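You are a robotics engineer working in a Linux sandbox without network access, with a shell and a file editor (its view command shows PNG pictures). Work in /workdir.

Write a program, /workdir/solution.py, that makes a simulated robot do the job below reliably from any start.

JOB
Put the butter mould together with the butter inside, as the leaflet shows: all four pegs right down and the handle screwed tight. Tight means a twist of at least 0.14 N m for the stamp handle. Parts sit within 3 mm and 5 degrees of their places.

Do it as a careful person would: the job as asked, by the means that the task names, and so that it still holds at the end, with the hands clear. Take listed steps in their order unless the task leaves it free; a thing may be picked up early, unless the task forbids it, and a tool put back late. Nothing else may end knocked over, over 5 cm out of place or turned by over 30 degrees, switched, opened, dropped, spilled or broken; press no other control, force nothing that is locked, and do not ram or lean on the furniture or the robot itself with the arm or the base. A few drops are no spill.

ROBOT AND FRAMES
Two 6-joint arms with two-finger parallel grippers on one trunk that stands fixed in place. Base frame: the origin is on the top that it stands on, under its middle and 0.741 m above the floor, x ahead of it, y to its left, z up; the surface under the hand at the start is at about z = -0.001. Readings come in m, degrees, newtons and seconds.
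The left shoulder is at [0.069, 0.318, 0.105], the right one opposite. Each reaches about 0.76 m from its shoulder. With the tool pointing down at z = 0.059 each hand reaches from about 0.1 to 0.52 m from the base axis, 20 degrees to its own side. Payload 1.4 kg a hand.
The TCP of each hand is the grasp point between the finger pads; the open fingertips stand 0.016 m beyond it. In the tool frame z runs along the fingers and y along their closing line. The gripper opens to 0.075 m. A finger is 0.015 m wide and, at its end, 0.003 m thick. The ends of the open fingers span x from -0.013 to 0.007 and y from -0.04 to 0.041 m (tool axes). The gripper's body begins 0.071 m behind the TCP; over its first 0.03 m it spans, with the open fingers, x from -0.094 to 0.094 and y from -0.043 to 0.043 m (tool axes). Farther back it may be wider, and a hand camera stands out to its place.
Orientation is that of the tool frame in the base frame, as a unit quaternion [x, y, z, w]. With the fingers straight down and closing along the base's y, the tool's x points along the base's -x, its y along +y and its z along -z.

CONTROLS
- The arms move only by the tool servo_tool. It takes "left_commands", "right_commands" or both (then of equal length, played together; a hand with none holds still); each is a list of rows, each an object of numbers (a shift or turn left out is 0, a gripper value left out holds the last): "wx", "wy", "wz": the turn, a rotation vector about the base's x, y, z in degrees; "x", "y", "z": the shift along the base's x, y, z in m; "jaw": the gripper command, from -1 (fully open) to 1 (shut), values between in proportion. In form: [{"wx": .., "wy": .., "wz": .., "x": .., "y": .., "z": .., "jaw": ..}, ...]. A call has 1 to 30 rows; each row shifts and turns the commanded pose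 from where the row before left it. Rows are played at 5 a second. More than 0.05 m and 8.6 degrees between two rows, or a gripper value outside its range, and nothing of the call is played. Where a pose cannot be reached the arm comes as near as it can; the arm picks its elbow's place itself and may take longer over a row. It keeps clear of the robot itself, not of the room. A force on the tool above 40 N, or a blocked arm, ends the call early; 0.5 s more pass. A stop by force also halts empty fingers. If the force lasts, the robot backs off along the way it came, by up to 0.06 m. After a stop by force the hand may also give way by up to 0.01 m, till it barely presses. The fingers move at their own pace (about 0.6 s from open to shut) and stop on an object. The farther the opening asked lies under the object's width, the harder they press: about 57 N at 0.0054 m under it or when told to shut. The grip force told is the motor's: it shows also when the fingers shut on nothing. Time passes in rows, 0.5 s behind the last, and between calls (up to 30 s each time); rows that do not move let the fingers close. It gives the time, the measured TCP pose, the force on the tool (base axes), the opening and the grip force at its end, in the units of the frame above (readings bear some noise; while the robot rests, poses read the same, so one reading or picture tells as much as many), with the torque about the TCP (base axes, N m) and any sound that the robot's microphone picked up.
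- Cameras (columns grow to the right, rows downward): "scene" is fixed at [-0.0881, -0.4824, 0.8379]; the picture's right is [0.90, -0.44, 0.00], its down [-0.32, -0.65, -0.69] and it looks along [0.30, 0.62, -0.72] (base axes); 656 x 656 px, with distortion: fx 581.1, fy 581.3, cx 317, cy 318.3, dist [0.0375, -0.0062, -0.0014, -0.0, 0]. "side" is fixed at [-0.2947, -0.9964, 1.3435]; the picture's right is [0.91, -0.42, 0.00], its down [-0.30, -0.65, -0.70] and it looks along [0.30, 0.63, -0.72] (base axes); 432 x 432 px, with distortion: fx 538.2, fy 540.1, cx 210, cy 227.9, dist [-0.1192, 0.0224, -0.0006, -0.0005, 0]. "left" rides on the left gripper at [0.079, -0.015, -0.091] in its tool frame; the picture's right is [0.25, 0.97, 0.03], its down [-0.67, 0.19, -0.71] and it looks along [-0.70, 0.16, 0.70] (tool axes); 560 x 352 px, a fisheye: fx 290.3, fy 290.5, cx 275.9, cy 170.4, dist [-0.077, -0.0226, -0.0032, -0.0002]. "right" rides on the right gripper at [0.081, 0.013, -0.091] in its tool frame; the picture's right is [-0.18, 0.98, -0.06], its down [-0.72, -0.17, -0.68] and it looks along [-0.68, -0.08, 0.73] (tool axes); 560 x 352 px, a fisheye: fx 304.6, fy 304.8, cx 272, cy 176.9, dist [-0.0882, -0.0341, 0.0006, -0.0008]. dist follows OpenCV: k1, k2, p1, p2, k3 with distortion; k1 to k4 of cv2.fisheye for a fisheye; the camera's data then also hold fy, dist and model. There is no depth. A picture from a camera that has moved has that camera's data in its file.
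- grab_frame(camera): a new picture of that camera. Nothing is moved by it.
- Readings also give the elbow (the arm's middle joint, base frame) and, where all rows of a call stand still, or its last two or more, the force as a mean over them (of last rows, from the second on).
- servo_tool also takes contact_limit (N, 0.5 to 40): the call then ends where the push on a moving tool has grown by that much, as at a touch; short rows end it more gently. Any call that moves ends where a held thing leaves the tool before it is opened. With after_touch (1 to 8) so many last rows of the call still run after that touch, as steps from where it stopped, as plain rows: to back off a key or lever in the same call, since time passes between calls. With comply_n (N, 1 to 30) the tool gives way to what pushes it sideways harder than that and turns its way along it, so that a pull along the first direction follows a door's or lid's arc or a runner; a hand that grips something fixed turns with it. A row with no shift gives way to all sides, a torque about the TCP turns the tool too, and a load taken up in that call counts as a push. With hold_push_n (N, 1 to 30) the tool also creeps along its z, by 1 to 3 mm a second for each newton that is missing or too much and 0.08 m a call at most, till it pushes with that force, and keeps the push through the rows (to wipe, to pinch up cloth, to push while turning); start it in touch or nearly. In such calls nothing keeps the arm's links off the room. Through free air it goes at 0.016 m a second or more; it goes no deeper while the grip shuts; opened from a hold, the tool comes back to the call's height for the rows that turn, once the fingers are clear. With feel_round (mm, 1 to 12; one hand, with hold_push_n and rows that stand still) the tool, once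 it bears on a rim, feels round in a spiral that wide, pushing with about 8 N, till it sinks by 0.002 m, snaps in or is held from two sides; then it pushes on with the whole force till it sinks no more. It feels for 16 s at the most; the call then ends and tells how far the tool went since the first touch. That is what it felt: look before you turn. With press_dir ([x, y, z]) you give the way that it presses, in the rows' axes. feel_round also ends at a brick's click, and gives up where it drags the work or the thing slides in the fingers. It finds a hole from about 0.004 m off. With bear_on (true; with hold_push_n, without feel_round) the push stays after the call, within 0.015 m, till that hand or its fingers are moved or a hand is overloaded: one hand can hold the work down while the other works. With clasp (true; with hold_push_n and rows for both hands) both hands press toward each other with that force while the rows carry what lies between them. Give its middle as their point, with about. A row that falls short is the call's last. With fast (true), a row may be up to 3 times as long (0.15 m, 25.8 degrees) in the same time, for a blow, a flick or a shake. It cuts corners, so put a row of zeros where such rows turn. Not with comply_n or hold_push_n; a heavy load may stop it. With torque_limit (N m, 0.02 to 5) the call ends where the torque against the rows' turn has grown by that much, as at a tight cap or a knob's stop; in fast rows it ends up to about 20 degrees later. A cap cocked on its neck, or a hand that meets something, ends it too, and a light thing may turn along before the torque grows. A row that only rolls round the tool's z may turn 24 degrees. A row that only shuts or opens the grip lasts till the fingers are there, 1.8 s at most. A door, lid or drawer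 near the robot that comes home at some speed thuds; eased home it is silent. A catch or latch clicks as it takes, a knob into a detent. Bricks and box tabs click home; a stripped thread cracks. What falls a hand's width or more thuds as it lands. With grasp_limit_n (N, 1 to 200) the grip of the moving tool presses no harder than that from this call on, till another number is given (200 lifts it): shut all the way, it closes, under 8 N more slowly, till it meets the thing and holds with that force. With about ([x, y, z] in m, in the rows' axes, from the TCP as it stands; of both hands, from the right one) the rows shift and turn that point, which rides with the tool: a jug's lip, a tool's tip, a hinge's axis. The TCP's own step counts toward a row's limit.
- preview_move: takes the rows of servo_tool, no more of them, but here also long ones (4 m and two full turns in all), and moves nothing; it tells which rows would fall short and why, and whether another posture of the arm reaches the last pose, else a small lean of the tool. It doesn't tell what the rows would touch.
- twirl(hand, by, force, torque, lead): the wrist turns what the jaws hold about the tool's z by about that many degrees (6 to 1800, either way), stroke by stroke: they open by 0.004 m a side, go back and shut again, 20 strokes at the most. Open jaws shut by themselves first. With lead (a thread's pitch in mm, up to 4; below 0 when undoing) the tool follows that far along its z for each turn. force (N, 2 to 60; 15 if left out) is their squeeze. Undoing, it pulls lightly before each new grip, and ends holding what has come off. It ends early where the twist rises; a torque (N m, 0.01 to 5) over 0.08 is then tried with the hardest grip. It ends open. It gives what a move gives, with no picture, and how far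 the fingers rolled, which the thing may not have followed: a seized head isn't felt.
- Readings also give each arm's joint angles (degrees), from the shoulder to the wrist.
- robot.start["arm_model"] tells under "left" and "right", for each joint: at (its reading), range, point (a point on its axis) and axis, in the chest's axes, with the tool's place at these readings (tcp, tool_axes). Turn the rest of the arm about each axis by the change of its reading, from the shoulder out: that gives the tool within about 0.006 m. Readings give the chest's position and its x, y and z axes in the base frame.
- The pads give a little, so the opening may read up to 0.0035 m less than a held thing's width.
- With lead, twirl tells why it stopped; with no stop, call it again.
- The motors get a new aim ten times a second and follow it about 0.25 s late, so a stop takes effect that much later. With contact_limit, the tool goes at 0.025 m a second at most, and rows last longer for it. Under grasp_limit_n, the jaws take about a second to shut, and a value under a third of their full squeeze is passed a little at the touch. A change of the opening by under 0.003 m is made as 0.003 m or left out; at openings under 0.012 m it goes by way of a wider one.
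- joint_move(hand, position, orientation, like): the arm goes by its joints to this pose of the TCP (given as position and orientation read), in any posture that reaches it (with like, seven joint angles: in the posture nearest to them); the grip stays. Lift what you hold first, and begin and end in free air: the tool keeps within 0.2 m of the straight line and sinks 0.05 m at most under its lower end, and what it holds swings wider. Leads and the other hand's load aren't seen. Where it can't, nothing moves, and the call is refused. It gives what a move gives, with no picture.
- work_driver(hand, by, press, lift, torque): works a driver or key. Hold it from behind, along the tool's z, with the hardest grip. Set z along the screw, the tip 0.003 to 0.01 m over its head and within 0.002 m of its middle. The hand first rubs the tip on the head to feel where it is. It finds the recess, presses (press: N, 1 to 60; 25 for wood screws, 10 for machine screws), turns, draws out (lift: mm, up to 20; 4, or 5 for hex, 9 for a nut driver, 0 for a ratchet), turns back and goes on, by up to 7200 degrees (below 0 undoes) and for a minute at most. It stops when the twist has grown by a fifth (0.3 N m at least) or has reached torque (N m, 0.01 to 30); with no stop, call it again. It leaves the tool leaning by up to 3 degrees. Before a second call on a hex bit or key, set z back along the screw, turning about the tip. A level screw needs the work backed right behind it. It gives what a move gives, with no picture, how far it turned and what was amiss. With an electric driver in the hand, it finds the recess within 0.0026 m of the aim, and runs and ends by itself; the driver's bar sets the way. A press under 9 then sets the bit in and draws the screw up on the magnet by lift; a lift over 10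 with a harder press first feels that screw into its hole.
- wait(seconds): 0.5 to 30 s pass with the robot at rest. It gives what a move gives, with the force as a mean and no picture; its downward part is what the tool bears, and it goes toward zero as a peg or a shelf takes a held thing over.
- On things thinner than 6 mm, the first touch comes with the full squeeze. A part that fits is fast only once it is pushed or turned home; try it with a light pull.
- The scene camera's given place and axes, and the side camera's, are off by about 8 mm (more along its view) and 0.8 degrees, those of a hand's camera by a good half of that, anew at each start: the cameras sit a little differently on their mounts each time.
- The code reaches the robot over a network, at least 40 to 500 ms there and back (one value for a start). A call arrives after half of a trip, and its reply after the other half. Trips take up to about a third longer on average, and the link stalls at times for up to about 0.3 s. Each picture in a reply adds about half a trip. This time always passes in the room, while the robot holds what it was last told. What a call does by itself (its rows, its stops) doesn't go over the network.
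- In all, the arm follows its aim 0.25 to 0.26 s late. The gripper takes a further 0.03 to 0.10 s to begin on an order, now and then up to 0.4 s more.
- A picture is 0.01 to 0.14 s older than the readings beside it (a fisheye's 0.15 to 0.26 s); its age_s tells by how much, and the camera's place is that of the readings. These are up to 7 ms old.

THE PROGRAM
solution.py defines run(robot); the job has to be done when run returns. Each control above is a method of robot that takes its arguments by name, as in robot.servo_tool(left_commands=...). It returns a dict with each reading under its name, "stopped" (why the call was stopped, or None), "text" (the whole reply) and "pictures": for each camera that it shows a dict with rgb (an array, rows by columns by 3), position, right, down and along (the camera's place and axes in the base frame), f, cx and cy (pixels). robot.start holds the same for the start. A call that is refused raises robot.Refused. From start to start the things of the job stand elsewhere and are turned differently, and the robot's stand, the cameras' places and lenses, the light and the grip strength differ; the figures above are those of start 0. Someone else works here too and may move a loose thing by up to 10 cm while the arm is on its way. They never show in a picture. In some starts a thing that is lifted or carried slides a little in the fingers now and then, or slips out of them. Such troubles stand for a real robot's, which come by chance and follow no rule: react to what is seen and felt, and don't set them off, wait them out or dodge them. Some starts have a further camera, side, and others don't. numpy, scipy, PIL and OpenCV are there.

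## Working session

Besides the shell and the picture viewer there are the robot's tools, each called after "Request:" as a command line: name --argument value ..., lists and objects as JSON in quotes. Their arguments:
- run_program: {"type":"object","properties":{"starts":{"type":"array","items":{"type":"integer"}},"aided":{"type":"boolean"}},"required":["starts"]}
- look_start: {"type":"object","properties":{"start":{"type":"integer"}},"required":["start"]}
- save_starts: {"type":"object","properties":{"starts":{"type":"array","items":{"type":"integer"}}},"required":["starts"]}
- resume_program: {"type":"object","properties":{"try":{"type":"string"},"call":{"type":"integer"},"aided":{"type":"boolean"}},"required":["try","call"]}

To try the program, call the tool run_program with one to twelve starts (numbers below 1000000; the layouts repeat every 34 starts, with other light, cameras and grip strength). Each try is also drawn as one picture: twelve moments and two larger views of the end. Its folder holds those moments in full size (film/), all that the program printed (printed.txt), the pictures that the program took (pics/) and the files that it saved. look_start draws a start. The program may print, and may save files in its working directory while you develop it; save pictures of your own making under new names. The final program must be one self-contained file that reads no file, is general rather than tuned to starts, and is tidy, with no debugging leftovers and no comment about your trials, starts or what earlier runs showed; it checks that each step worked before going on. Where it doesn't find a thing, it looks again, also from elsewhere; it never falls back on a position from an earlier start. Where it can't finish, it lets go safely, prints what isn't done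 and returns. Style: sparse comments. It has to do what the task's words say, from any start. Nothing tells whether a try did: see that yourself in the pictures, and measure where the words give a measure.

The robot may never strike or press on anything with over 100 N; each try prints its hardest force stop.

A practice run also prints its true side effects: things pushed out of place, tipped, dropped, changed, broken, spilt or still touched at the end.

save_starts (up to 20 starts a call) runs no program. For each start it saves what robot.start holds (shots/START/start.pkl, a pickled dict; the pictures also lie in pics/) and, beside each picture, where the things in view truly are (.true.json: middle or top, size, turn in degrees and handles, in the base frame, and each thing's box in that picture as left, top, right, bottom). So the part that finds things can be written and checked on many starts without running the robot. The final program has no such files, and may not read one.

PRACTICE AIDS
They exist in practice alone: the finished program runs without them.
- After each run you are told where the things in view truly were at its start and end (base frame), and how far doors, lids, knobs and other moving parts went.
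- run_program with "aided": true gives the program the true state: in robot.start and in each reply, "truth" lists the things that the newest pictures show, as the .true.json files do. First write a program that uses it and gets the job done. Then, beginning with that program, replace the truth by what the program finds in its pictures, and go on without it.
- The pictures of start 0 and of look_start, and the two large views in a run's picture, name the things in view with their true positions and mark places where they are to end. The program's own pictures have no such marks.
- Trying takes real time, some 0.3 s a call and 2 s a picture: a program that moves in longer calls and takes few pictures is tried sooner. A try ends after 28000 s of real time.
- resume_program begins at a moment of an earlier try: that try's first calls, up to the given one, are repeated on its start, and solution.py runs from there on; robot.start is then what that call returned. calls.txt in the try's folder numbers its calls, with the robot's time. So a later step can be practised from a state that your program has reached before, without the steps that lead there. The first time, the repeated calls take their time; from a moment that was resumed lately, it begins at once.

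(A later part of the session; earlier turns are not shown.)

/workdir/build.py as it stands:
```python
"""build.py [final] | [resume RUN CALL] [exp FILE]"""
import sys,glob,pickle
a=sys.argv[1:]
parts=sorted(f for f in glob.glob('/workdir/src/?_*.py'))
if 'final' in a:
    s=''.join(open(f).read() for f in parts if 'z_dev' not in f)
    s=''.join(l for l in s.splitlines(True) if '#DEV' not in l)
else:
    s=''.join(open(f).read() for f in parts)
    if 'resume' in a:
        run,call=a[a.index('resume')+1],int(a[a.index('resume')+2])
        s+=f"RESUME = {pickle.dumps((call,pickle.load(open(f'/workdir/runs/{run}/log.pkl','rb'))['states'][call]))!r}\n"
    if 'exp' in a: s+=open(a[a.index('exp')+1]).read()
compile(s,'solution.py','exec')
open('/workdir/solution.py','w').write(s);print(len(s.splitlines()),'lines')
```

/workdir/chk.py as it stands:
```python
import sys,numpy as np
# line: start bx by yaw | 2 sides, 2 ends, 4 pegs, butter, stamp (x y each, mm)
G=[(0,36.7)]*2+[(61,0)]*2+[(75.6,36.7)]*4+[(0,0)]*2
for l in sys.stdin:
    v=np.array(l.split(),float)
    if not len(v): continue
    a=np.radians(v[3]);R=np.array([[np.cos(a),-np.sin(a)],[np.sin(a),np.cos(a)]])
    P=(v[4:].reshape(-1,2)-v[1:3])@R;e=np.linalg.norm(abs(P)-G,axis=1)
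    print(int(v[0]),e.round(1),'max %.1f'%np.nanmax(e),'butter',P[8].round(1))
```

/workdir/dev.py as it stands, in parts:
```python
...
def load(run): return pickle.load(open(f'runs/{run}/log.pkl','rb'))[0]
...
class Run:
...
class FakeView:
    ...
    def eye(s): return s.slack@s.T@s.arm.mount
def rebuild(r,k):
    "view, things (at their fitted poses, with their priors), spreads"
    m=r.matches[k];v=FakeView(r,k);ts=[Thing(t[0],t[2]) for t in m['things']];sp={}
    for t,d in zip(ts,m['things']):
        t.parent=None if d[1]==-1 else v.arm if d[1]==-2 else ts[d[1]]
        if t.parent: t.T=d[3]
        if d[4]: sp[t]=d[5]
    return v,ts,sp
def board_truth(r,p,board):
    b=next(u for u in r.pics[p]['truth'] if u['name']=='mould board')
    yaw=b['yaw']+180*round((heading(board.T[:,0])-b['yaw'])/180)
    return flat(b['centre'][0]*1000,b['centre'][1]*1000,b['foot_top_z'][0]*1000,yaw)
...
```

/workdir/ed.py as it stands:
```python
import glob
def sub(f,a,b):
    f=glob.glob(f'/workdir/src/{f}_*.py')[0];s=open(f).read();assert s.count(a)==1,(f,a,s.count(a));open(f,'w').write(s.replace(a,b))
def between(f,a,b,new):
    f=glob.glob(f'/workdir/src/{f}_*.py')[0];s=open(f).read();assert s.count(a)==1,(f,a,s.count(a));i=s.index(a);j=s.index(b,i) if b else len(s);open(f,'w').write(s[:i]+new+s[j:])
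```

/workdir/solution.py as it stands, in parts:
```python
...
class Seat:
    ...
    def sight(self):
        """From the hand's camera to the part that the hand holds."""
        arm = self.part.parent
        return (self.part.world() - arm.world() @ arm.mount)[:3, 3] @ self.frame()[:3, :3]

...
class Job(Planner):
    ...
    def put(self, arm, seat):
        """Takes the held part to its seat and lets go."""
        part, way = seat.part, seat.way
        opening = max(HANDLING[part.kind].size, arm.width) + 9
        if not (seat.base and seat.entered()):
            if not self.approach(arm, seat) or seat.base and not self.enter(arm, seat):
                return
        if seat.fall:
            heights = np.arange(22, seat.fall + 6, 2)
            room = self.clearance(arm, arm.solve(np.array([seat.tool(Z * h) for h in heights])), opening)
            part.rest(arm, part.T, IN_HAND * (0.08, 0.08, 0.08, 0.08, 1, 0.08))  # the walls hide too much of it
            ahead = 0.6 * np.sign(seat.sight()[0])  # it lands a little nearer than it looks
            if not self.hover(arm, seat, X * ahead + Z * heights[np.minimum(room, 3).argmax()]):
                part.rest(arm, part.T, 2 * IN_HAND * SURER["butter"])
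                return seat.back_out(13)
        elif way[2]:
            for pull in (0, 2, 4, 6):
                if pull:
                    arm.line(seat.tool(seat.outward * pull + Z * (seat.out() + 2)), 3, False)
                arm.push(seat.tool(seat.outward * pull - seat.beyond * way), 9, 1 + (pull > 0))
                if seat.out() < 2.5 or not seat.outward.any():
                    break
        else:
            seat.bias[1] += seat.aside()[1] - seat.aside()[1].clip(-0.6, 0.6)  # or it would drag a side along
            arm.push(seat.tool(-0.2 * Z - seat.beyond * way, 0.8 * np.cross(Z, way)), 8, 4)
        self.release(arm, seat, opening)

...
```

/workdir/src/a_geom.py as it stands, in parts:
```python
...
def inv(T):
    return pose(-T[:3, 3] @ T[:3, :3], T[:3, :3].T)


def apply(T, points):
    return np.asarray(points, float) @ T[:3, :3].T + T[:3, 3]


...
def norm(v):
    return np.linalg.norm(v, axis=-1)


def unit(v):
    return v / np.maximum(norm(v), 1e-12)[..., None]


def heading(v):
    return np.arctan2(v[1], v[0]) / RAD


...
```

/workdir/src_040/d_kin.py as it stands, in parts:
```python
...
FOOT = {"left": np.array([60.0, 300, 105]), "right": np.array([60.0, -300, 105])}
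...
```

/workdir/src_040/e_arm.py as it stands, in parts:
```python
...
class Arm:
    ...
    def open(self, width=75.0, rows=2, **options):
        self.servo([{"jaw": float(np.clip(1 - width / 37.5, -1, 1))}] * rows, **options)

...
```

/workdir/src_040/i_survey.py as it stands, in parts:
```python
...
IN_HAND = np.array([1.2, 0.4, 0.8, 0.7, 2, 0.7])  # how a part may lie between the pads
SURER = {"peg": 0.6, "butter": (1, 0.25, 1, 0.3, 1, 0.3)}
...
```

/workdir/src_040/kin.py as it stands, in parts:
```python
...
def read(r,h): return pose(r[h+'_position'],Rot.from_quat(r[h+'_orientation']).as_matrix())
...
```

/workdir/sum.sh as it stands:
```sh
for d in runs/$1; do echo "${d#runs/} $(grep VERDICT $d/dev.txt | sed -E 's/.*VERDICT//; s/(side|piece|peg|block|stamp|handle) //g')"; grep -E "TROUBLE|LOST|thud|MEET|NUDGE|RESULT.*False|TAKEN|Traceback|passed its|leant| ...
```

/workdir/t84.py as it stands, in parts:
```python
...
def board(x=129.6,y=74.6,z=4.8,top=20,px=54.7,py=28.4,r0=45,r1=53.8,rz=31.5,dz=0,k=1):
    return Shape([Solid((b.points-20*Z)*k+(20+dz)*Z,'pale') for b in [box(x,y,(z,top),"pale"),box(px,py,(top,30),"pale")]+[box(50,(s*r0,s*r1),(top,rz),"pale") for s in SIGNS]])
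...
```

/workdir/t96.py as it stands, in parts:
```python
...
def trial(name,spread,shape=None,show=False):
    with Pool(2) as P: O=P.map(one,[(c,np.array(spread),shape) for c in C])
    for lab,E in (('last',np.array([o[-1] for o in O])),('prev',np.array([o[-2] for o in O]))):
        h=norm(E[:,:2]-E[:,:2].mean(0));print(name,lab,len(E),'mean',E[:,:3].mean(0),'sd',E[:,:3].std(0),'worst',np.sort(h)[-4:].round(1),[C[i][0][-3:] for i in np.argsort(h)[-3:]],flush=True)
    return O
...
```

View /workdir/runs/041_start1025/film.png

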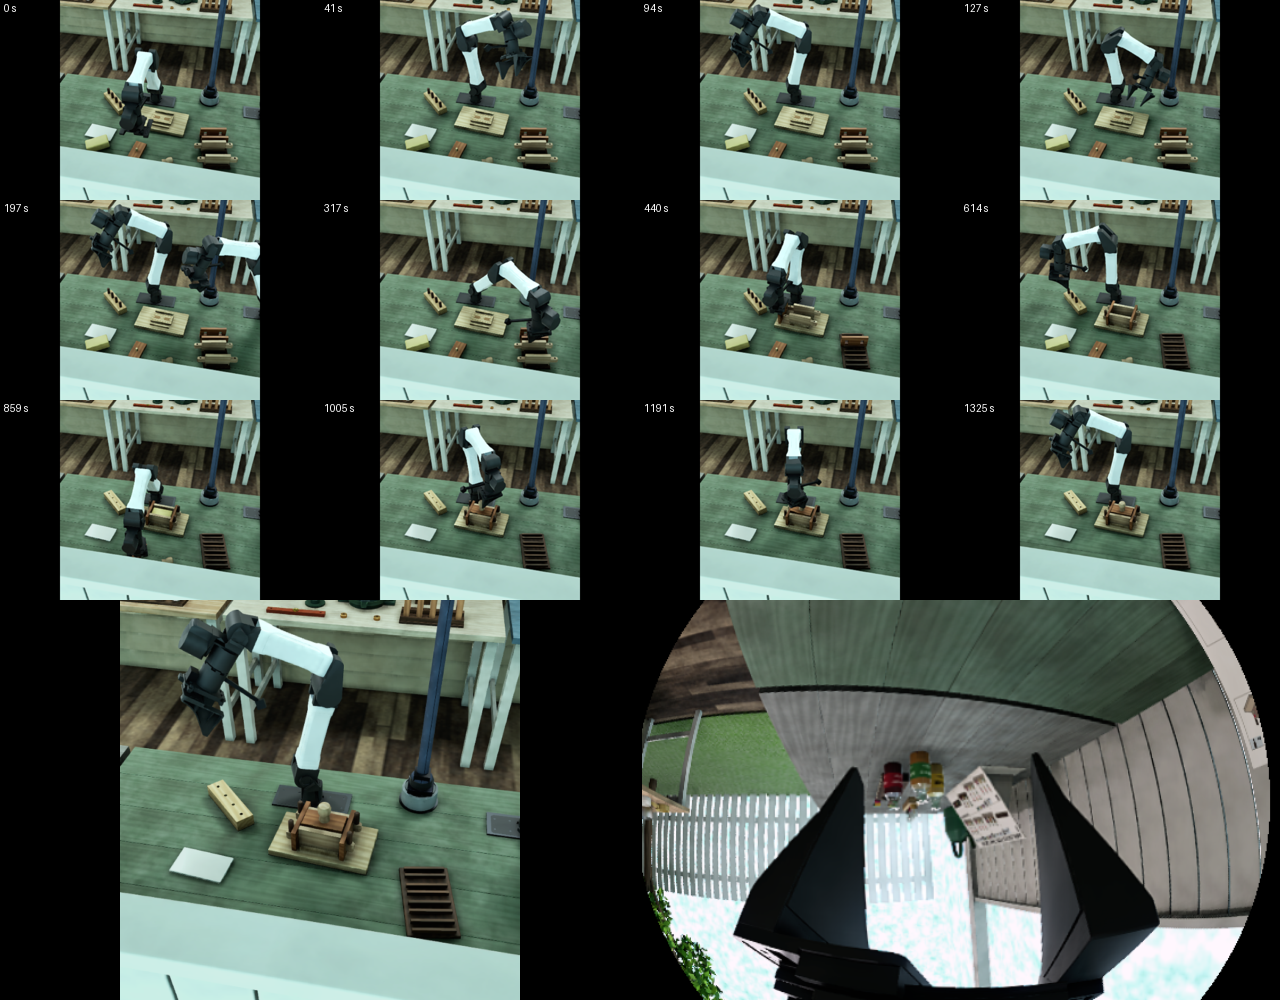

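```bash
cd /workdir && cat src/z_dev.py; sed -n 1,200p dev.py | head -120; grep -ln "hover" t*.py
```

```text
# ================================================================ development only
import pickle, time, traceback
np.set_printoptions(precision=1, suppress=True, linewidth=200)
D = type("D", (), dict(pics=[], matches=[], calls=0, clock=0, truth=None, moves=[], out=None, states={}, forces=[], scene=None))


def log(*a):
    D.out = D.out or open("dev.txt", "w")
    print(f"[{D.calls} {D.clock:.0f}s p{len(D.pics) - 1} m{len(D.matches) - 1}]", *a, file=D.out, flush=True)


class Spy:
    def __init__(s, robot):
        s.r, s.start, s.Refused = robot, robot.start, robot.Refused

    def __getattr__(s, name):
        def f(**k):
            r = getattr(s.r, name)(**k)
            D.calls += 1
            D.clock = r.get("clock", D.clock)
            if name == "grab_frame":
                D.truth = r.get("truth")
                d = dict(r["pictures"][k["camera"]], truth=D.truth, camera=k["camera"])
                r["pictures"][k["camera"]]["index"] = len(D.pics)
                D.pics.append(dict(d, rgb=cv2.imencode(".jpg", np.asarray(d["rgb"]), [1, 97, cv2.IMWRITE_JPEG_SAMPLING_FACTOR, cv2.IMWRITE_JPEG_SAMPLING_FACTOR_444])[1]))
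            else:
                D.forces.append((D.calls, r.get("left_force"), r.get("right_force"), r.get("left_torque"), r.get("right_torque")))
                odd = [l for l in r["text"].splitlines() if not l.startswith(("clock", "left_", "right_", "chest", "left joints", "right joints", "stops so far"))]
                if odd or r.get("stopped"):
                    log("SAYS", name, odd, r.get("stopped"))
            return r
        return f


_view, _match, _follow, _step = View.__init__, Match.__init__, Arm.follow, Arm.step


def view_init(s, data, arms, arm=None):
    _view(s, data, arms, arm)
    s.index = data.get("index")
    if s.index is not None:
        D.pics[s.index]["arms"] = [(a.read, a.way, a.width, a.q) for a in arms]


def match_init(s, view, things, spreads, doubt, reaches, guesses=()):
    things = list(things)
    _match(s, view, things, spreads, doubt, reaches, guesses)
    D.matches.append(dict(pic=view.index, mount=view.mount(), tool=view.slack @ view.unslacked(), width=getattr(view, "width", None), doubt=doubt, reaches=reaches, slack=s.slack.T,
                          things=[(t.kind, things.index(t.parent) if t.parent in things else -1 if t.parent is None else -2, s.nodes[t].parent.prior @ s.nodes[t].T, s.pose(t), t in spreads, spreads.get(t), s.nodes[t].support, s.nodes[t].count) for t in things]))


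def follow(s, path, *a, **k):
    q = s.q
    ok = _follow(s, path, *a, **k)
    D.moves.append(("follow", s.hand, D.calls, q, np.array(path), s.q, s.angles(s.command), s.reply[s.hand + "_force"], a, k))
    return ok


def step(s, change, *a, **k):
    q = s.q
    ok = _step(s, change, *a, **k)
    D.moves.append(("step", s.hand, D.calls, q, change, s.q, s.angles(s.command), s.reply[s.hand + "_force"], a, k))
    return ok


View.__init__, Match.__init__, Arm.follow, Arm.step = view_init, match_init, follow, step


def checkpoint(job, tag):
    idx = lambda p: -1 if p is None else job.things.index(p) if isinstance(p, Thing) else p.hand
    D.states[D.calls] = dict(arms=[{k: getattr(a, k) for k in ("errors", "slack", "way", "doubt", "load", "mount", "command", "grip_width", "shy", "parking")} for a in job.arms],
                             tuned=[a.hand for a in job.tuned], walls=job.walls, things=[(t.kind, t.T, idx(t.parent), {k: v for k, v in vars(t).items() if k not in ("kind", "T", "parent", "shape")}) for t in job.things])
    log("CHECKPOINT", tag)


def restore(job, S):
    for a, d in zip(job.arms, S["arms"]):
        vars(a).update(d)
        a.note(a.reply)
    job.walls, job.unknown = S["walls"], 0
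    job.tuned = [a for a in job.arms if a.hand in S["tuned"]]
    job.things = [Thing(k, T) for k, T, *_ in S["things"]]
    for t, (_, _, p, more) in zip(job.things, S["things"]):
        vars(t).update(more)
        t.parent = None if p == -1 else job.arms[HANDS.index(p)] if p in HANDS else job.things[p]
        if p in HANDS:
            t.parent.held = t
    job.board = next(t for t in job.things if t.kind == "board")


def resumed(job, seat):
    if not RESUME or getattr(D, "live", 0):
        return False
    for t in job.things:
        if t.kind == seat.kind and t.parent is seat.base and norm((t.T - seat.T)[:3, 3]) < 25:
            seat.part, seat.filled = t, True
            job.seats.append(seat)
            return True
    D.live = 1
    seat.part = next((a.held for a in job.arms if a.held), None)


NAMES = {'board': 'mould board', 'rack': 'slotted holder', 'butter': 'butter block', 'stamp': 'butter stamp', 'handle': 'stamp handle', 'tile': 'butter tile', 'jar': 'stoneware jar'}


def error(thing, seat=None):
    """truth minus estimate; with a seat, in the board's frame"""
    def near(t):
        c = [(np.array(u["centre"]) * 1000, u) for u in D.truth or [] if u["name"] == NAMES.get(t.kind, t.kind)]
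        return min(c, key=lambda p: norm(p[0] - t.centre())) if c else (None, None)
    D.z = next((u["foot_top_z"][0] * 1000 for u in D.truth or [] if u["name"] == "mould board"), getattr(D, "z", 0))
    p, u = near(thing)
    if p is None:
        return ""
    if seat and seat.base and near(seat.root)[0] is not None:
        b, v = near(seat.root)
        yaw = v["yaw"] + 180 * round((heading(seat.root.T[:, 0]) - v["yaw"]) / 180)
        p = apply(inv(flat(*b[:2], D.z, yaw)), p)
        return "true %s t%d err %s" % (p, u["tilt"], p - apply(inv(seat.root.T), thing.centre()))
    return "err %s" % (p - Z * D.z - thing.centre())


def verdict(robot):
    T = robot.grab_frame(camera="scene").get("truth")
    if not T:
        return
    b = next(u for u in T if u["name"] == "mould board")
    B = flat(b["centre"][0] * 1000, b["centre"][1] * 1000, b["foot_top_z"][0] * 1000, b["yaw"])
    goal = {"long side": (0, 36.7, 52, 0), "end piece": (61, 0, 52, 90), "peg": (75.6, 36.7, 68, None), "butter block": (0, 0, 52, 0), "butter stamp": (0, 0, 90, 0), "stamp handle": (0, 0, 116, None)}
    out = []
    for u in T:
        if u["name"] in goal:
            g = goal[u["name"]]
            out.append("%s %.1f/%d" % (u["name"].split()[-1], norm(abs(apply(inv(B), np.array(u["centre"]) * 1000)) - g[:3]), max(u["tilt"], 0 if g[3] is None else abs((u["yaw"] - b["yaw"] - g[3] + 90) % 180 - 90))))
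    log("VERDICT", ", ".join(out))


_run = run


def run(robot):
    t0 = time.process_time()
    try:
        robot = Spy(robot)
        if RESUME:
            D.calls, S = pickle.loads(RESUME)
            Job.survey = lambda job: restore(job, S)
        (experiment or _run)(robot)
        verdict(robot)
    except Exception:
        log(traceback.format_exc())
        print("CRASH", traceback.format_exc()[-300:])
    finally:
        log("END cpu %.0f" % (time.process_time() - t0))
        pickle.dump(dict(pics=D.pics, matches=D.matches, moves=D.moves, states=D.states, forces=D.forces), open("log.pkl", "wb"))


RESUME = experiment = None
import pickle,sys,os,glob,json
exec(open('/workdir/src/a_geom.py').read())
from mont import mont
np.set_printoptions(precision=2,suppress=True,linewidth=170)
def rays(pic,uv):
    K=np.array([[pic.scale[0],0,pic.middle[0]],[0,pic.scale[1],pic.middle[1]],[0,0,1]])
    uv=np.asarray(uv,float).reshape(-1,1,2)
    p=(cv2.fisheye.undistortPoints(uv,K,pic.dist) if pic.fisheye else cv2.undistortPoints(uv,K,pic.dist))[:,0]
    return unit(np.c_[p,np.ones(len(p))])
def rectify(pic,T,xr,yr,res):
    "T: plane pose in camera"
    xs=np.arange(xr[0],xr[1],res);ys=np.arange(yr[1],yr[0],-res)
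    G=np.stack([*np.meshgrid(xs,ys),np.zeros((len(ys),len(xs)))],-1)
    uv,ok=pic.project(apply(T,G))
    return cv2.remap(pic.rgb,uv.astype(np.float32),None,cv2.INTER_CUBIC)
def ticks(im,xr,yr,res,step=5):
    im=im.copy()
    for x in range(int(np.ceil(xr[0]/step))*step,int(xr[1]),step):
        for y in range(int(np.ceil(yr[0]/step))*step,int(yr[1]),step):
            u,v=int(round((x-xr[0])/res)),int(round((yr[1]-y)/res))
            cv2.circle(im,(u,v),1,(0,255,255) if x%(2*step)==0 and y%(2*step)==0 else (0,90,255),-1)
            if x%(2*step)==0: cv2.putText(im,str(x),(u-8,10),0,.35,(255,255,255))
            if y%(2*step)==0: cv2.putText(im,str(y),(0,v+4),0,.35,(255,255,255))
    return im
def readT(r,h): return pose(np.array(r[h+'_position'])*1000,Rotation.from_quat(r[h+'_orientation']).as_matrix())
exec(open('/workdir/src/c_fit.py').read())
def draw(pic,nodes,scale=2,step=3):
    im=cv2.resize(pic.rgb,None,fx=scale,fy=scale,interpolation=cv2.INTER_CUBIC)
    for n in nodes:
        if n.shape:
            P,_,o=trace(pic,n,nodes,step)
            for (u,v),k in zip(pic.project(P)[0],o):
                cv2.circle(im,(int(((u+.5)*scale-.5)*16),int(((v+.5)*scale-.5)*16)),10,(0,0,255) if not n.traced else (255,0,255) if k else (0,255,255),-1,cv2.LINE_AA,4)
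    return im
def load(run): return pickle.load(open(f'runs/{run}/log.pkl','rb'))[0]
def tpose(e,name,i=0):
    t=[t for t in e['truth'] if t['name']==name][i]
    return flat(t['centre'][0]*1000,t['centre'][1]*1000,t['foot_top_z'][0]*1000,t['yaw'])
import scipy.sparse as sp, scipy.sparse.linalg as spl
_S=Shape.__init__
def _init(self,solids,marks=()):
    _S(self,solids,marks);self.allp=np.vstack([self.points,*marks])
Shape.__init__=_init
def pfit(scenes,build,par,sig,reaches=(5,3,3,3),verbose=True):
    """scenes: (picture,nodes); node.name selects the shape from build(par). Shared Node objects share poses. 'bias' px: shift of edges toward the dark side"""
    par0=dict(par);keys=[k for k in par if sig.get(k,3)>0]
    free=[]
    for _,ns in scenes:
        free+=[n for n in ns if n.spread is not None and not any(n is m for m in free)]
    col={id(n):len(keys)+1+6*i for i,n in enumerate(free)};N=len(keys)+1+6*len(free)
    for reach in reaches:
        S=build(par);dS={}
        for k in keys:
            S2=build({**par,k:par[k]+.01})
            for nm in S: dS.setdefault(nm,[]).append((S2[nm].allp-S[nm].allp)/.01)
        dS={k:np.array(v) for k,v in dS.items()}
        idx={nm:norm(S[nm].ends[:,:,None]-S[nm].allp).argmin(-1) for nm in S}
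        Js=[];PL=[];W=[]
        for pic,ns in scenes:
            for n in ns:
                if getattr(n,'name',None) in S: n.shape=S[n.name]
            for n in ns:
                if not(n.shape and n.traced): continue
                P,Nn,o=trace(pic,n,ns)
                if len(P)<2: continue
                pl,w=find_edges(pic,P,Nn,reach);pull=Nn*(pic.f/norm(P))[:,None]
                J=np.zeros((len(P),N),np.float32)
                v=pic.sample(pic.smooth,unit(P)[:,None]+np.array([-2,2.])[:,None]*Nn[:,None]/pic.f)[0].mean(-1)
                J[:,len(keys)]=(v[:,0]-v[:,1])/(v[:,0]+v[:,1]+10)
                for a in n.chain():
                    if a.spread is not None:
                        T=a.seen();c=col[id(a)];J[:,c:c+3]=pull@T[:3,:3];J[:,c+3:c+6]=np.cross(P-T[:3,3],pull)@T[:3,:3]*RAD
                if getattr(n,'name',None) in S and keys:
                    T=n.seen();Pl=apply(inv(T),P);a,b=n.shape.ends[e,0],n.shape.ends[e,1];t=(norm(Pl-a)/norm(b-a))[:,None]
                    ii=idx[n.name][e];D=dS[n.name][:,ii[:,0]]*(1-t)+dS[n.name][:,ii[:,1]]*t
                    J[:,:len(keys)]=np.einsum('kni,ni->nk',D,pull@T[:3,:3])
                Js.append(sp.csr_matrix(J));PL.append(pl);W.append(w*np.where(o,1,.6)[:,None])
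        J=sp.vstack(Js).astype(float);PL=np.vstack(PL);W=np.vstack(W)
        st=np.r_[[sig.get(k,3) for k in keys],sig.get('bias',1),np.concatenate([n.spread for n in free])]**-2.
        home=np.r_[[par0[k]-par[k] for k in keys],0,np.concatenate([offset(n.T,n.prior) for n in free])]
        d=np.zeros(N)
        for width in np.geomspace(reach/2,max(reach/6,.6),6):
            miss=PL-(J@d)[:,None];sh=W*np.exp(-.5*(miss/width)**2);sh/=sh.sum(1,keepdims=True)+.15
            tr=sh.sum(1)/(1+width**2);aim=(sh*PL).sum(1)/(sh.sum(1)+1e-9)
            H=(J.T@J.multiply(tr[:,None])).toarray()+np.diag(st);d=np.linalg.solve(H,J.T@(tr*aim)+st*home)
        for i,k in enumerate(keys): par[k]+=d[i]
        for n in free: n.T=n.T@twist(d[col[id(n)]:col[id(n)]+6])
        if verbose: print('reach',reach,'n',len(aim),'share %.2f rms %.2f bias %.2f'%(sh.sum(1).mean(),np.sqrt((tr*(aim-J@d)**2).sum()/tr.sum()),d[len(keys)]))
    err=np.sqrt(np.diag(np.linalg.inv(H)))
    if verbose: print(', '.join(f'{k}={par[k]:.2f}({err[i]:.2f})' for i,k in enumerate(keys)))
    return par
def named(name,*a,**k):
    n=Node(*a,**k);n.name=name;return n
exec(open('/workdir/src/b_shapes.py').read())
BOARD=SHAPES["board"]
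def gripper0(tool,w,traced=False):
    return [Node(tool,pose(),PALM,traced=False)]+[Node(tool,pose(Y*s*w/2),FINGERS[s],traced=traced,margin=0 if traced else 1.5) for s in(-1,1)]
def mount(L,h):
    E=[e for e in L if e['tag']=='jaw' and e['cam']==h]
    A=[inv(Picture(e['pic']).pose)@readT(e['r'],h) for e in L if e['cam']==h]
    T=A[0]@twist(np.median([offset(A[0],a) for a in A],0))
    t=Node(None,T,spread=(4,.25));sc=[(Picture(e['pic']),[t]+gripper0(t,e['r'][h+'_width']*1000,True)) for e in E]
    fit(*sc[-1],reaches=(30,20,10,5));pfit(sc,lambda p:{},{},{'bias':.01},verbose=False)
    return T,t.T
exec(open('/workdir/src/d_kin.py').read())
def canon(j,h):
    m=1 if h=='left' else -1
    return np.array([-m*j[0],j[1],j[3]-90,j[4]-90,m*(j[5]-90),m*j[6]])
NAMES={'mould board':'board','slotted holder':'rack','butter block':'butter','butter stamp':'stamp','stamp handle':'handle','butter tile':'tile','stoneware jar':'jar'}
def shot(s): return pickle.load(open(f'/workdir/shots/{s}/start.pkl','rb'))
from lay import truth
def true_things(tr):
    out=[]
    for t in tr:
        n=NAMES.get(t['name'],t['name'])
        if n not in SHAPES: continue
        T=flat(t['centre'][0]*1000,t['centre'][1]*1000,t['foot_top_z'][0]*1000,t['yaw'])
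        if n=='handle' and t['tilt']>45: T=flat(*np.array(t['centre'])*1000,t['yaw'])@turn(X*85)@pose(-Z*25.5)
        out.append((n,T,t['tilt']))
    return out
t29.py
t30.py
t45.py
t70.py
t71.py
t82.py
t83.py
t84.py
t96.py
```

```bash
cd /workdir && for d in runs/040*; do echo $d; awk '/PLAN butter/{p=$0} /hover /{h=$0} /hovered/{g=$0} /RESULT butter/{print p; print h; print g; print $0; exit}' $d/dev.txt | sed -E 's/ +/ /g; s/\[ /[/g; s/ \]/]/g; s/ [0-9]+s p[0-9]+ m[0-9]+//' | cut -c1-170; done
```

```text
runs/040_start349
[364] PLAN butter left tilt 10 cost 1.0 direct
[388] hover [-0.7 -0.1 26.2 0.6 -0.5 0.2] true [-1. 0.1 79.] t3 err [-0.1 0.4 0.8]
[388] hovered [-0.7 -0.1 26.2 0.6 -0.5 0.2]
[393] RESULT butter True 0.81/81 [-1.1 -0.1 -1.2 0.3 -0.4 0.] true [-0. 0. 52.] t0 err [1.2 0.2 1.2]
runs/040_start352
[368] PLAN butter left tilt 10 cost 1.0 direct
[397] hover [-0.7 0.1 30.9 0.2 -0.1 -0.3] true [-0.6 0.8 83.] t1 err [0.1 0.8 0.1]
[397] hovered [-0.7 0.1 30.9 0.2 -0.1 -0.3]
[402] RESULT butter True 0.94/85 [0.1 0.2 0. 0.1 -0.4 -0.3] true [0. 0. 52.] t0 err [0.1 -0.1 -0.]
runs/040_start355
[429] PLAN butter left tilt -10 cost 6.3 direct
[474] hover [0.3 -0.1 26. -0.5 0.6 -1.2] true [0.7 1.2 79.] t2 err [0.2 1.2 1.]
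[476] hovered [0. -0.6 25.9 -0.5 0.7 -0.8]
[481] RESULT butter True 0.94/105 [-0.1 -0.7 0.2 -0.5 0.3 -0.6] true [0. 0. 52.] t0 err [-0.1 0.5 -0.2]
runs/040_start357
[448] PLAN butter left tilt 10 cost 1.7 direct
[472] hover [0.1 0. 30.4 -0.1 0.2 0.6] true [-2. 0.4 84.] t2 err [-2.1 0.3 1.6]
[472] hovered [0.1 0. 30.4 -0.1 0.2 0.6]
[477] RESULT butter True 0.94/86 [-0.3 -0.3 -0.3 0.1 0.7 1.4] true [-2.9 0.6 52.] t0 err [-2.9 1. 0.3]
runs/040_start358
[407] PLAN butter left tilt 10 cost 0.9 direct
[438] hover [0.1 -0.1 28.2 0.2 0. -0.] true [1. -0.1 80.] t1 err [0.8 0.1 -0.2]
[439] hovered [-0.8 0.1 28.1 0.3 0.3 -0.1]
[444] RESULT butter True 0.96/87 [0.1 -0.4 0.5 0. -0.5 -0.3] true [0. -0. 52.] t0 err [0.1 0.4 -0.5]
runs/040_start359
[377] PLAN butter left tilt -170 cost 0.8 direct
[405] hover [-1.1 0.3 31.7 0.8 1.1 -0.2] true [0.1 -1. 84.] t1 err [0.7 -1. 0.3]
[405] hovered [-1.1 0.3 31.7 0.8 1.1 -0.2]
[410] RESULT butter True 0.94/84 [-0.3 -0. -0.5 -0.2 -0.8 -0.2] true [-1. -0.1 52.] t0 err [-0.3 -0.1 0.5]
runs/040_start360
[466] PLAN butter left tilt 10 cost 0.7 direct
[513] hover [-0.2 -1.1 28.4 0.4 -0.1 0.8] true [0. 0. 81.] t2 err [0.2 1.2 0.6]
[516] hovered [-0.5 -0.5 30.9 -0. 0.3 -0.2]
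[521] RESULT butter True 0.89/86 [0.5 1.6 0.5 0.4 -0.3 0.3] true [0.9 1.1 52.] t0 err [0.5 -0.3 -0.5]
runs/040_start361
[390] PLAN butter left tilt 10 cost 1.1 direct
[425] hover [-0.7 0.7 32.6 0.6 0. -0.9] true [0.9 1.1 86.] t1 err [1.6 0.6 1.4]
[430] hovered [-0.5 0.4 32.6 0.6 -0. -1.4]
[435] RESULT butter True 0.83/71 [0.8 0.3 -0.9 -0.1 -0.5 -1.] true [2. 0.1 52.] t0 err [1.4 -0.2 0.9]
runs/040_start362
[388] PLAN butter right tilt 10 cost 4.7 direct
[422] hover [0.3 -0.2 33.3 0.8 0.4 0.] true [1. 0.1 86.] t2 err [0.6 0.6 0.7]
[422] hovered [0.3 -0.2 33.3 0.8 0.4 0.]
[427] RESULT butter True 0.88/88 [1.2 -0.5 -3. 0.8 -0.2 0.2] true [0. 0. 52.] t0 err [-1.1 0.8 3.]
runs/040_start363
[604] PLAN butter left tilt 10 cost 0.9 direct
[629] hover [-0.4 0.4 28.4 0.7 -0.3 0.1] true [0.1 1. 81.] t2 err [0.6 0.8 0.6]
[629] hovered [-0.4 0.4 28.4 0.7 -0.3 0.1]
[634] RESULT butter True 0.91/81 [0.3 0.1 -0.3 0.4 -0.7 0.4] true [1.1 0.9 52.] t0 err [1. 1. 0.3]
runs/040_start364
[391] PLAN butter left tilt 10 cost 0.9 direct
[423] hover [-0.2 -0.3 30.5 0.1 -0.6 0.8] true [0.9 0.4 84.] t2 err [1.4 0.7 1.5]
[423] hovered [-0.2 -0.3 30.5 0.1 -0.6 0.8]
[428] RESULT butter True 0.93/87 [0.8 0.1 -0.3 0.2 -0.5 1.2] true [0.9 0.4 52.] t0 err [0.3 0.4 0.3]
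runs/040_start365
[388] PLAN butter left tilt 10 cost 1.1 direct
[422] hover [1.1 -0.6 32.1 0.2 -0.1 -0.5] true [0. -0. 86.] t2 err [-1. 0.7 1.9]
[425] hovered [1. -0.3 32.1 0.2 -0.1 -0.7]
[430] RESULT butter True 0.95/96 [-0.1 0.7 0.4 0. 0.1 0.3] true [-0.9 0.5 52.] t0 err [-0.8 -0.1 -0.4]
```

```bash
cd /workdir && cat t96.py; sed -n 120,200p dev.py
```

```text
from dev import *
import re
from multiprocessing import Pool
if not os.path.exists('bcases.pkl'):
  C=[]
  for d in sorted(glob.glob('runs/02[2-9]*')+glob.glob('runs/0[34]*')):
    try: r=Run(d[5:]);L=open(r.dir+'/dev.txt').read().splitlines()
    except Exception: continue
    firsts={}
    for k,m in enumerate(r.matches): firsts.setdefault(m['pic'],k)
    g=None
    for l in L:
        if '] gripped' in l: g=int(re.search(r' p(-?\d+)',l)[1])
        if '] hover ' in l and g is not None and 'true' in l:
            p=int(re.search(r' p(\d+)',l)[1]);m=r.matches[firsts[p]]
            if any(t[0]=='butter' and t[1]==-2 for t in m['things']) and p-g<9:
                C.append((d[5:],[(dict(r.matches[firsts[i]],pic=0),r.pics[i]) for i in range(g+1,p+1) if i in firsts]))
            g=None
  pickle.dump(C,open('bcases.pkl','wb'))
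C=pickle.load(open('bcases.pkl','rb'))
def one(a):
    (run,seq),spread,shape=a;T=None;out=[]
    if shape: SHAPES['butter']=Shape([pat(*shape)])
    for m,pic in seq[:-1]:
        r=Run.__new__(Run);r.matches=[m];r.pics=[pic]
        v,ts,sp=rebuild(r,0);board=next(t for t in ts if t.kind=='board');b=next(t for t in ts if t.kind=='butter')
        b.T=b.expected if T is None else T;sp[b]=spread
        M=Match(v,ts,sp,m['doubt'],m['reaches']);M.accept();T=b.T
        try:
            B=board_truth(r,0,board);back=inv(M.nodes[board].seen());n=M.nodes[b]
            e=next(apply(inv(B),np.array(u['centre'])*1000) for u in pic['truth'] if u['name']=='butter block')-apply(back@n.seen(),n.shape.centre)
            s=np.sign(back[0,3]);out.append(np.r_[e*(s,s,1),offset(b.expected,T),M.support(b)])
        except StopIteration: pass
    return np.array(out)
def trial(name,spread,shape=None,show=False):
    with Pool(2) as P: O=P.map(one,[(c,np.array(spread),shape) for c in C])
    for lab,E in (('last',np.array([o[-1] for o in O])),('prev',np.array([o[-2] for o in O]))):
        h=norm(E[:,:2]-E[:,:2].mean(0));print(name,lab,len(E),'mean',E[:,:3].mean(0),'sd',E[:,:3].std(0),'worst',np.sort(h)[-4:].round(1),[C[i][0][-3:] for i in np.argsort(h)[-3:]],flush=True)
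    return O
if __name__=='__main__':
    for a in sys.argv[1:]: eval('trial(a,%s)'%a)
    return out
for f in ('e_arm','g_scene','h_search'): exec(open(f'/workdir/src/{f}.py').read())
class Fake:
    def __init__(s,start): s.start=start
class Run:
    def __init__(s,name):
        s.dir=glob.glob(f'/workdir/runs/{name}')[0];s.__dict__.update(pickle.load(open(s.dir+'/log.pkl','rb')))
    def pic(s,i):
        d=s.pics[i];return Picture(dict(d,rgb=cv2.imdecode(d['rgb'],1)))
    def nodes(s,k,after=True):
        m=s.matches[k];tool=Node(None,inv(m['mount']));w=Node(Node(tool,m['slack'] if after else pose()),inv(m['tool']));ns=[]
        for kind,p,T0,T1,tr,sp,su,ct in m['things']: ns.append(named(kind,None,T1 if after else T0,SHAPES[kind],traced=tr))
        for n,t in zip(ns,m['things']): n.parent=w if t[1]==-1 else tool if t[1]==-2 else ns[t[1]]
        return s.pic(m['pic']),ns+(gripper(tool,m['width']) if m['width'] is not None else [])
def log(*a): pass
def error(*a): return ""
for f in sorted(glob.glob('/workdir/src/[i-y]_*.py')): exec(open(f).read())
def replay_views(r,s,n=10):
    sc=Lookout(Fake(shot(s)));views=[]
    for i in range(n):
        d=dict(r.pics[i],rgb=cv2.imdecode(r.pics[i]['rgb'],1))
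        for a,(read,way,w,q) in zip(sc.arms,d['arms']): a.read,a.way,a.width=read,way,w;a.motors=a.angles(read)
        views.append(View(d,sc.arms,next((a for a in sc.arms if a.hand==d['camera']),None)))
    return sc,views
def sub(f,a,b):
    f=glob.glob(f'/workdir/src/{f}_*.py')[0];s=open(f).read();assert s.count(a)==1,(f,a,s.count(a));open(f,'w').write(s.replace(a,b))
class FakeView:
    def __init__(s,r,k):
        m=r.matches[k];s.picture=r.pic(m['pic']);s.arm=Arm.__new__(Arm);s.arm.mount=m['mount'];s.slack=pose();s.T=m['tool'];s.width=m['width'];s.paints=None;s.postures=[]
        s.arm.world=lambda:s.slack@s.T
    def mount(s): return s.arm.mount
    def unslacked(s): return s.T
    def eye(s): return s.slack@s.T@s.arm.mount
def rebuild(r,k):
    "view, things (at their fitted poses, with their priors), spreads"
    m=r.matches[k];v=FakeView(r,k);ts=[Thing(t[0],t[2]) for t in m['things']];sp={}
    for t,d in zip(ts,m['things']):
        t.parent=None if d[1]==-1 else v.arm if d[1]==-2 else ts[d[1]]
        if t.parent: t.T=d[3]
        if d[4]: sp[t]=d[5]
    return v,ts,sp
def board_truth(r,p,board):
    b=next(u for u in r.pics[p]['truth'] if u['name']=='mould board')
    yaw=b['yaw']+180*round((heading(board.T[:,0])-b['yaw'])/180)
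    return flat(b['centre'][0]*1000,b['centre'][1]*1000,b['foot_top_z'][0]*1000,yaw)
def job_at(r,call):
    "a Job as at the last checkpoint before a call"
    s=int(r.dir.split('start')[-1]);job=Job(Fake(shot(s%34)));S=r.states[max(c for c in r.states if c<=call)]
    for a,d in zip(job.arms,S["arms"]): vars(a).update(d);a.note(a.reply)
    job.tuned=[a for a in job.arms if a.hand in S["tuned"]];job.things=[Thing(k,T) for k,T,*_ in S["things"]]
    for t,(_,_,p,more) in zip(job.things,S["things"]):
        vars(t).update(more);t.parent=None if p==-1 else job.arms[HANDS.index(p)] if p in HANDS else job.things[p]
        if p in HANDS: t.parent.held=t
    job.unknown=0;job.board=next(t for t in job.things if t.kind=="board");return job
```

```bash
cd /workdir && rm -f bcases.pkl && cat > t100.py <<'E'
from t96 import *
S=IN_HAND*SURER['butter']
O=trial('sure',S)
rows=[]
for (run,seq),o in zip(C,O):
    m,pic=seq[-2];r=Run.__new__(Run);r.matches=[m];r.pics=[pic];v,ts,sp=rebuild(r,0);board=next(t for t in ts if t.kind=='board');b=next(t for t in ts if t.kind=='butter')
    hand=pic['camera'];rad=board.T[:3,3]-FOOT[hand];sight=board.T[:3,3]-v.eye()[:3,3]
    rows.append(np.r_[abs((heading(sight)-heading(rad)+180)%360-180),norm(rad[:2]),hand=='right',o[-1][:3],o[-2][:3],o[0][:3]])
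R=np.array(rows);pickle.dump(R,open('/tmp/R.pkl','wb'))
for lab,k in (('radial',R[:,0]<35),('mid',(R[:,0]>=35)&(R[:,0]<60)),('cross',R[:,0]>=60),('right',R[:,2]==1),('left',R[:,2]==0),('near',R[:,1]<280),('far',R[:,1]>=280)):
    print(lab,k.sum(),R[k,3:].mean(0),R[k,3:].std(0))
print(np.corrcoef(R[:,[3,5,6,9]].T))
E
timeout 550 python3 t100.py
```

```text
Traceback (most recent call last):
  File "/workdir/t100.py", line 3, in <module>
    O=trial('sure',S)
  File "/workdir/t96.py", line 37, in trial
    for lab,E in (('last',np.array([o[-1] for o in O])),('prev',np.array([o[-2] for o in O]))):
                                    ~^^^^
IndexError: index -1 is out of bounds for axis 0 with size 0
```

```bash
cd /workdir && python3 - <<'E'
import pickle
C=pickle.load(open('bcases.pkl','rb'))
ok=lambda seq:sum(all(any(u['name']==n for u in pic['truth'] or []) for n in('butter block','mould board')) for m,pic in seq[:-1])>=2
print(len(C),[(c[0],len(c[1])) for c in C if not ok(c[1])])
pickle.dump([c for c in C if ok(c[1])],open('bcases.pkl','wb'))
E
timeout 550 python3 t100.py
```

```text
102 [('027_start7', 5)]
sure last 101 mean [ 0.14 -0.13  0.32] sd [2.03 0.59 1.9 ] worst [ 1.8  2.   2.2 18.6] ['309', 't10', 't31']
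sure prev 101 mean [ 0.05 -0.16  0.15] sd [1.13 0.76 1.36] worst [2.1 2.2 2.4 8. ] ['333', 'rt0', 't31']
radial 20 [-0.13 -0.17  0.52 -0.4  -0.24  0.12 -0.92 -0.32  0.02] [0.45 0.64 0.64 0.58 0.79 0.61 0.36 0.52 0.42]
mid 42 [ 0.56 -0.17  0.4   0.39 -0.16  0.28 -0.11 -0.07 -0.45] [0.77 0.59 0.72 0.77 0.75 0.74 0.86 0.72 1.31]
cross 39 [-0.17 -0.06  0.14 -0.08 -0.11  0.03 -0.09  0.06 -0.17] [3.1  0.57 2.91 1.5  0.76 1.99 0.94 0.67 1.13]
right 20 [-0.56  0.05 -0.27 -0.18 -0.01 -0.28 -0.06 -0.07 -0.17] [4.19 0.64 3.98 1.97 0.83 2.67 1.25 0.76 1.44]
left 81 [ 0.32 -0.17  0.47  0.11 -0.19  0.26 -0.31 -0.07 -0.27] [0.8  0.58 0.68 0.79 0.74 0.7  0.76 0.66 1.04]
near 54 [-0.07 -0.11  0.23 -0.05 -0.18  0.12 -0.25  0.01 -0.34] [2.67 0.6  2.54 1.35 0.76 1.74 0.99 0.7  1.42]
far 47 [ 0.39 -0.15  0.43  0.17 -0.13  0.19 -0.28 -0.16 -0.15] [0.75 0.59 0.55 0.79 0.76 0.7  0.74 0.64 0.65]
[[ 1.    0.89  0.87 -0.21]
 [ 0.89  1.    0.65 -0.49]
 [ 0.87  0.65  1.    0.13]
 [-0.21 -0.49  0.13  1.  ]]
```

```bash
cd /workdir && cat > t101.py <<'E'
from dev import *
import re
rows=[];names=[]
num=lambda s:np.array(s.split(),float)
for d in sorted(glob.glob('runs/03[0-9]*')+glob.glob('runs/040*')):
    try: r=Run(d[5:]);L=open(r.dir+'/dev.txt').read().splitlines()
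    except Exception: continue
    h=g=None
    for l in L:
        if '] hover ' in l: h=l
        if '] hovered' in l: g=l
        if 'RESULT butter' in l and h and 'true' in l and 'true' in h:
            k=int(re.search(r' m(\d+)',h)[1]);m=r.matches[k];v,ts,sp=rebuild(r,k);board=next(t for t in ts if t.kind=='board')
            s=np.sign(apply(inv(board.T),v.eye()[:3,3])[0]);hand=r.pics[m['pic']]['camera'];rad=unit(apply(inv(board.T),FOOT[hand])[:2])*s
            est=num(re.search(r'hovered \[(.*?)\]',g)[1]);err=num(re.search(r'err \[(.*?)\]',h)[1]);res=num(re.search(r'/\d+ \[(.*?)\]',l)[1]);tr=num(re.search(r'true \[(.*?)\]',l)[1])
            last=[p for p in range(len(r.pics)) if {'butter block','mould board'}<={u['name'] for u in r.pics[p]['truth'] or []}][-1]
            end=apply(inv(board_truth(r,last,board)),next(np.array(u['centre'])*1000 for u in r.pics[last]['truth'] if u['name']=='butter block'))
            rows.append([rad[0],s*est[0],s*err[0],s*tr[0],s*end[0],s*res[0],s*tr[1],s*end[1],est[2]]);names.append(d[5:]);break
R=np.array(rows);pickle.dump((names,R),open('/tmp/R2.pkl','wb'))
print('toward-camera: cos, aimed, sight err, landed, end, seen after, y landed, y end')
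for lab,k in (('all',R[:,0]>-9),('radial',R[:,0]>.8),('mid',(R[:,0]<=.8)&(R[:,0]>.45)),('cross',R[:,0]<=.45)): print(lab,k.sum(),R[k].mean(0),R[k].std(0))
drop=R[:,3]-R[:,1]-R[:,2];print('drop',drop.mean(),drop.std(),'landed-aimed',(R[:,3]-R[:,1]).mean(),(R[:,3]-R[:,1]).std())
for n,x in zip(names,R):
    if abs(x[3:5]).max()>1.7: print(n,x)
E
timeout 550 python3 t101.py
```

```text
toward-camera: cos, aimed, sight err, landed, end, seen after, y landed, y end
all 61 [ 0.52 -0.81  0.41  0.23  0.25 -0.38 -0.26 -0.22 31.23] [0.35 0.45 0.96 1.21 1.14 0.97 1.03 0.98 2.41]
radial 19 [ 0.9  -0.71  0.13  0.05  0.03 -0.53 -0.65 -0.54 30.78] [0.05 0.49 1.02 1.37 1.24 0.94 1.22 1.26 1.87]
mid 21 [ 0.59 -0.89  0.6   0.43  0.39 -0.17 -0.18 -0.07 31.8 ] [0.11 0.37 0.86 1.04 1.06 0.81 0.78 0.79 2.34]
cross 21 [ 0.11 -0.84  0.47  0.19  0.33 -0.46  0.01 -0.09 31.06] [0.19 0.47 0.95 1.17 1.09 1.11 0.94 0.78 2.78]
drop 0.6311475409836066 0.5736112191115813 landed-aimed 1.042622950819672 1.1754955727013492
030_start309 [ 0.79 -1.    3.    2.1   2.13  1.1  -0.7  -0.67 31.2 ]
030_start310 [ 0.12 -1.1  -1.7  -1.9  -1.7  -2.4  -0.5  -1.45 28.6 ]
033_start323 [ 0.83 -0.7   1.    2.    0.98  0.1  -0.4  -0.21 31.9 ]
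033_start325 [ 0.1  -1.   -1.3  -1.9  -1.93 -0.3  -1.1  -1.14 32.2 ]
036_start326 [ 0.62 -1.2  -0.5  -1.   -1.99 -0.6  -0.1  -0.21 30.6 ]
036_start330 [ 0.94 -1.6  -1.   -1.8  -1.83 -0.4  -0.8  -0.81 31.4 ]
037_start337 [ 0.33 -0.3   1.3   1.9   1.87 -2.5  -0.7  -0.72 32.9 ]
037_start343 [ 0.79 -0.3   1.4   2.1   2.13  1.1  -0.7  -0.67 34.  ]
039_start349 [ 0.87  0.3  -2.8  -3.3  -3.27 -3.3  -3.8  -3.78 28.1 ]
039_start354 [ 0.19  0.1   1.5   2.1   2.11  0.5   0.7   0.75 35.5 ]
040_start357 [ 0.84 -0.1   2.1   2.9   1.96  0.3  -0.6  -0.42 30.4 ]
040_start361 [ 0.28 -0.5   1.6   2.    2.    0.8   0.1   0.1  32.6 ]
```

```bash
cd /workdir && python3 - <<'E'
from ed import *
sub('m','ahead = 0.6 * np.sign(seat.sight()[0])  # it lands a little nearer than it looks','ahead = 1.1 * np.sign(seat.sight()[0])  # it lands a little nearer than it looks')
E
python3 build.py final && python3 -c "import solution" && cp solution.py final_042.py
```

```text
2309 lines
```

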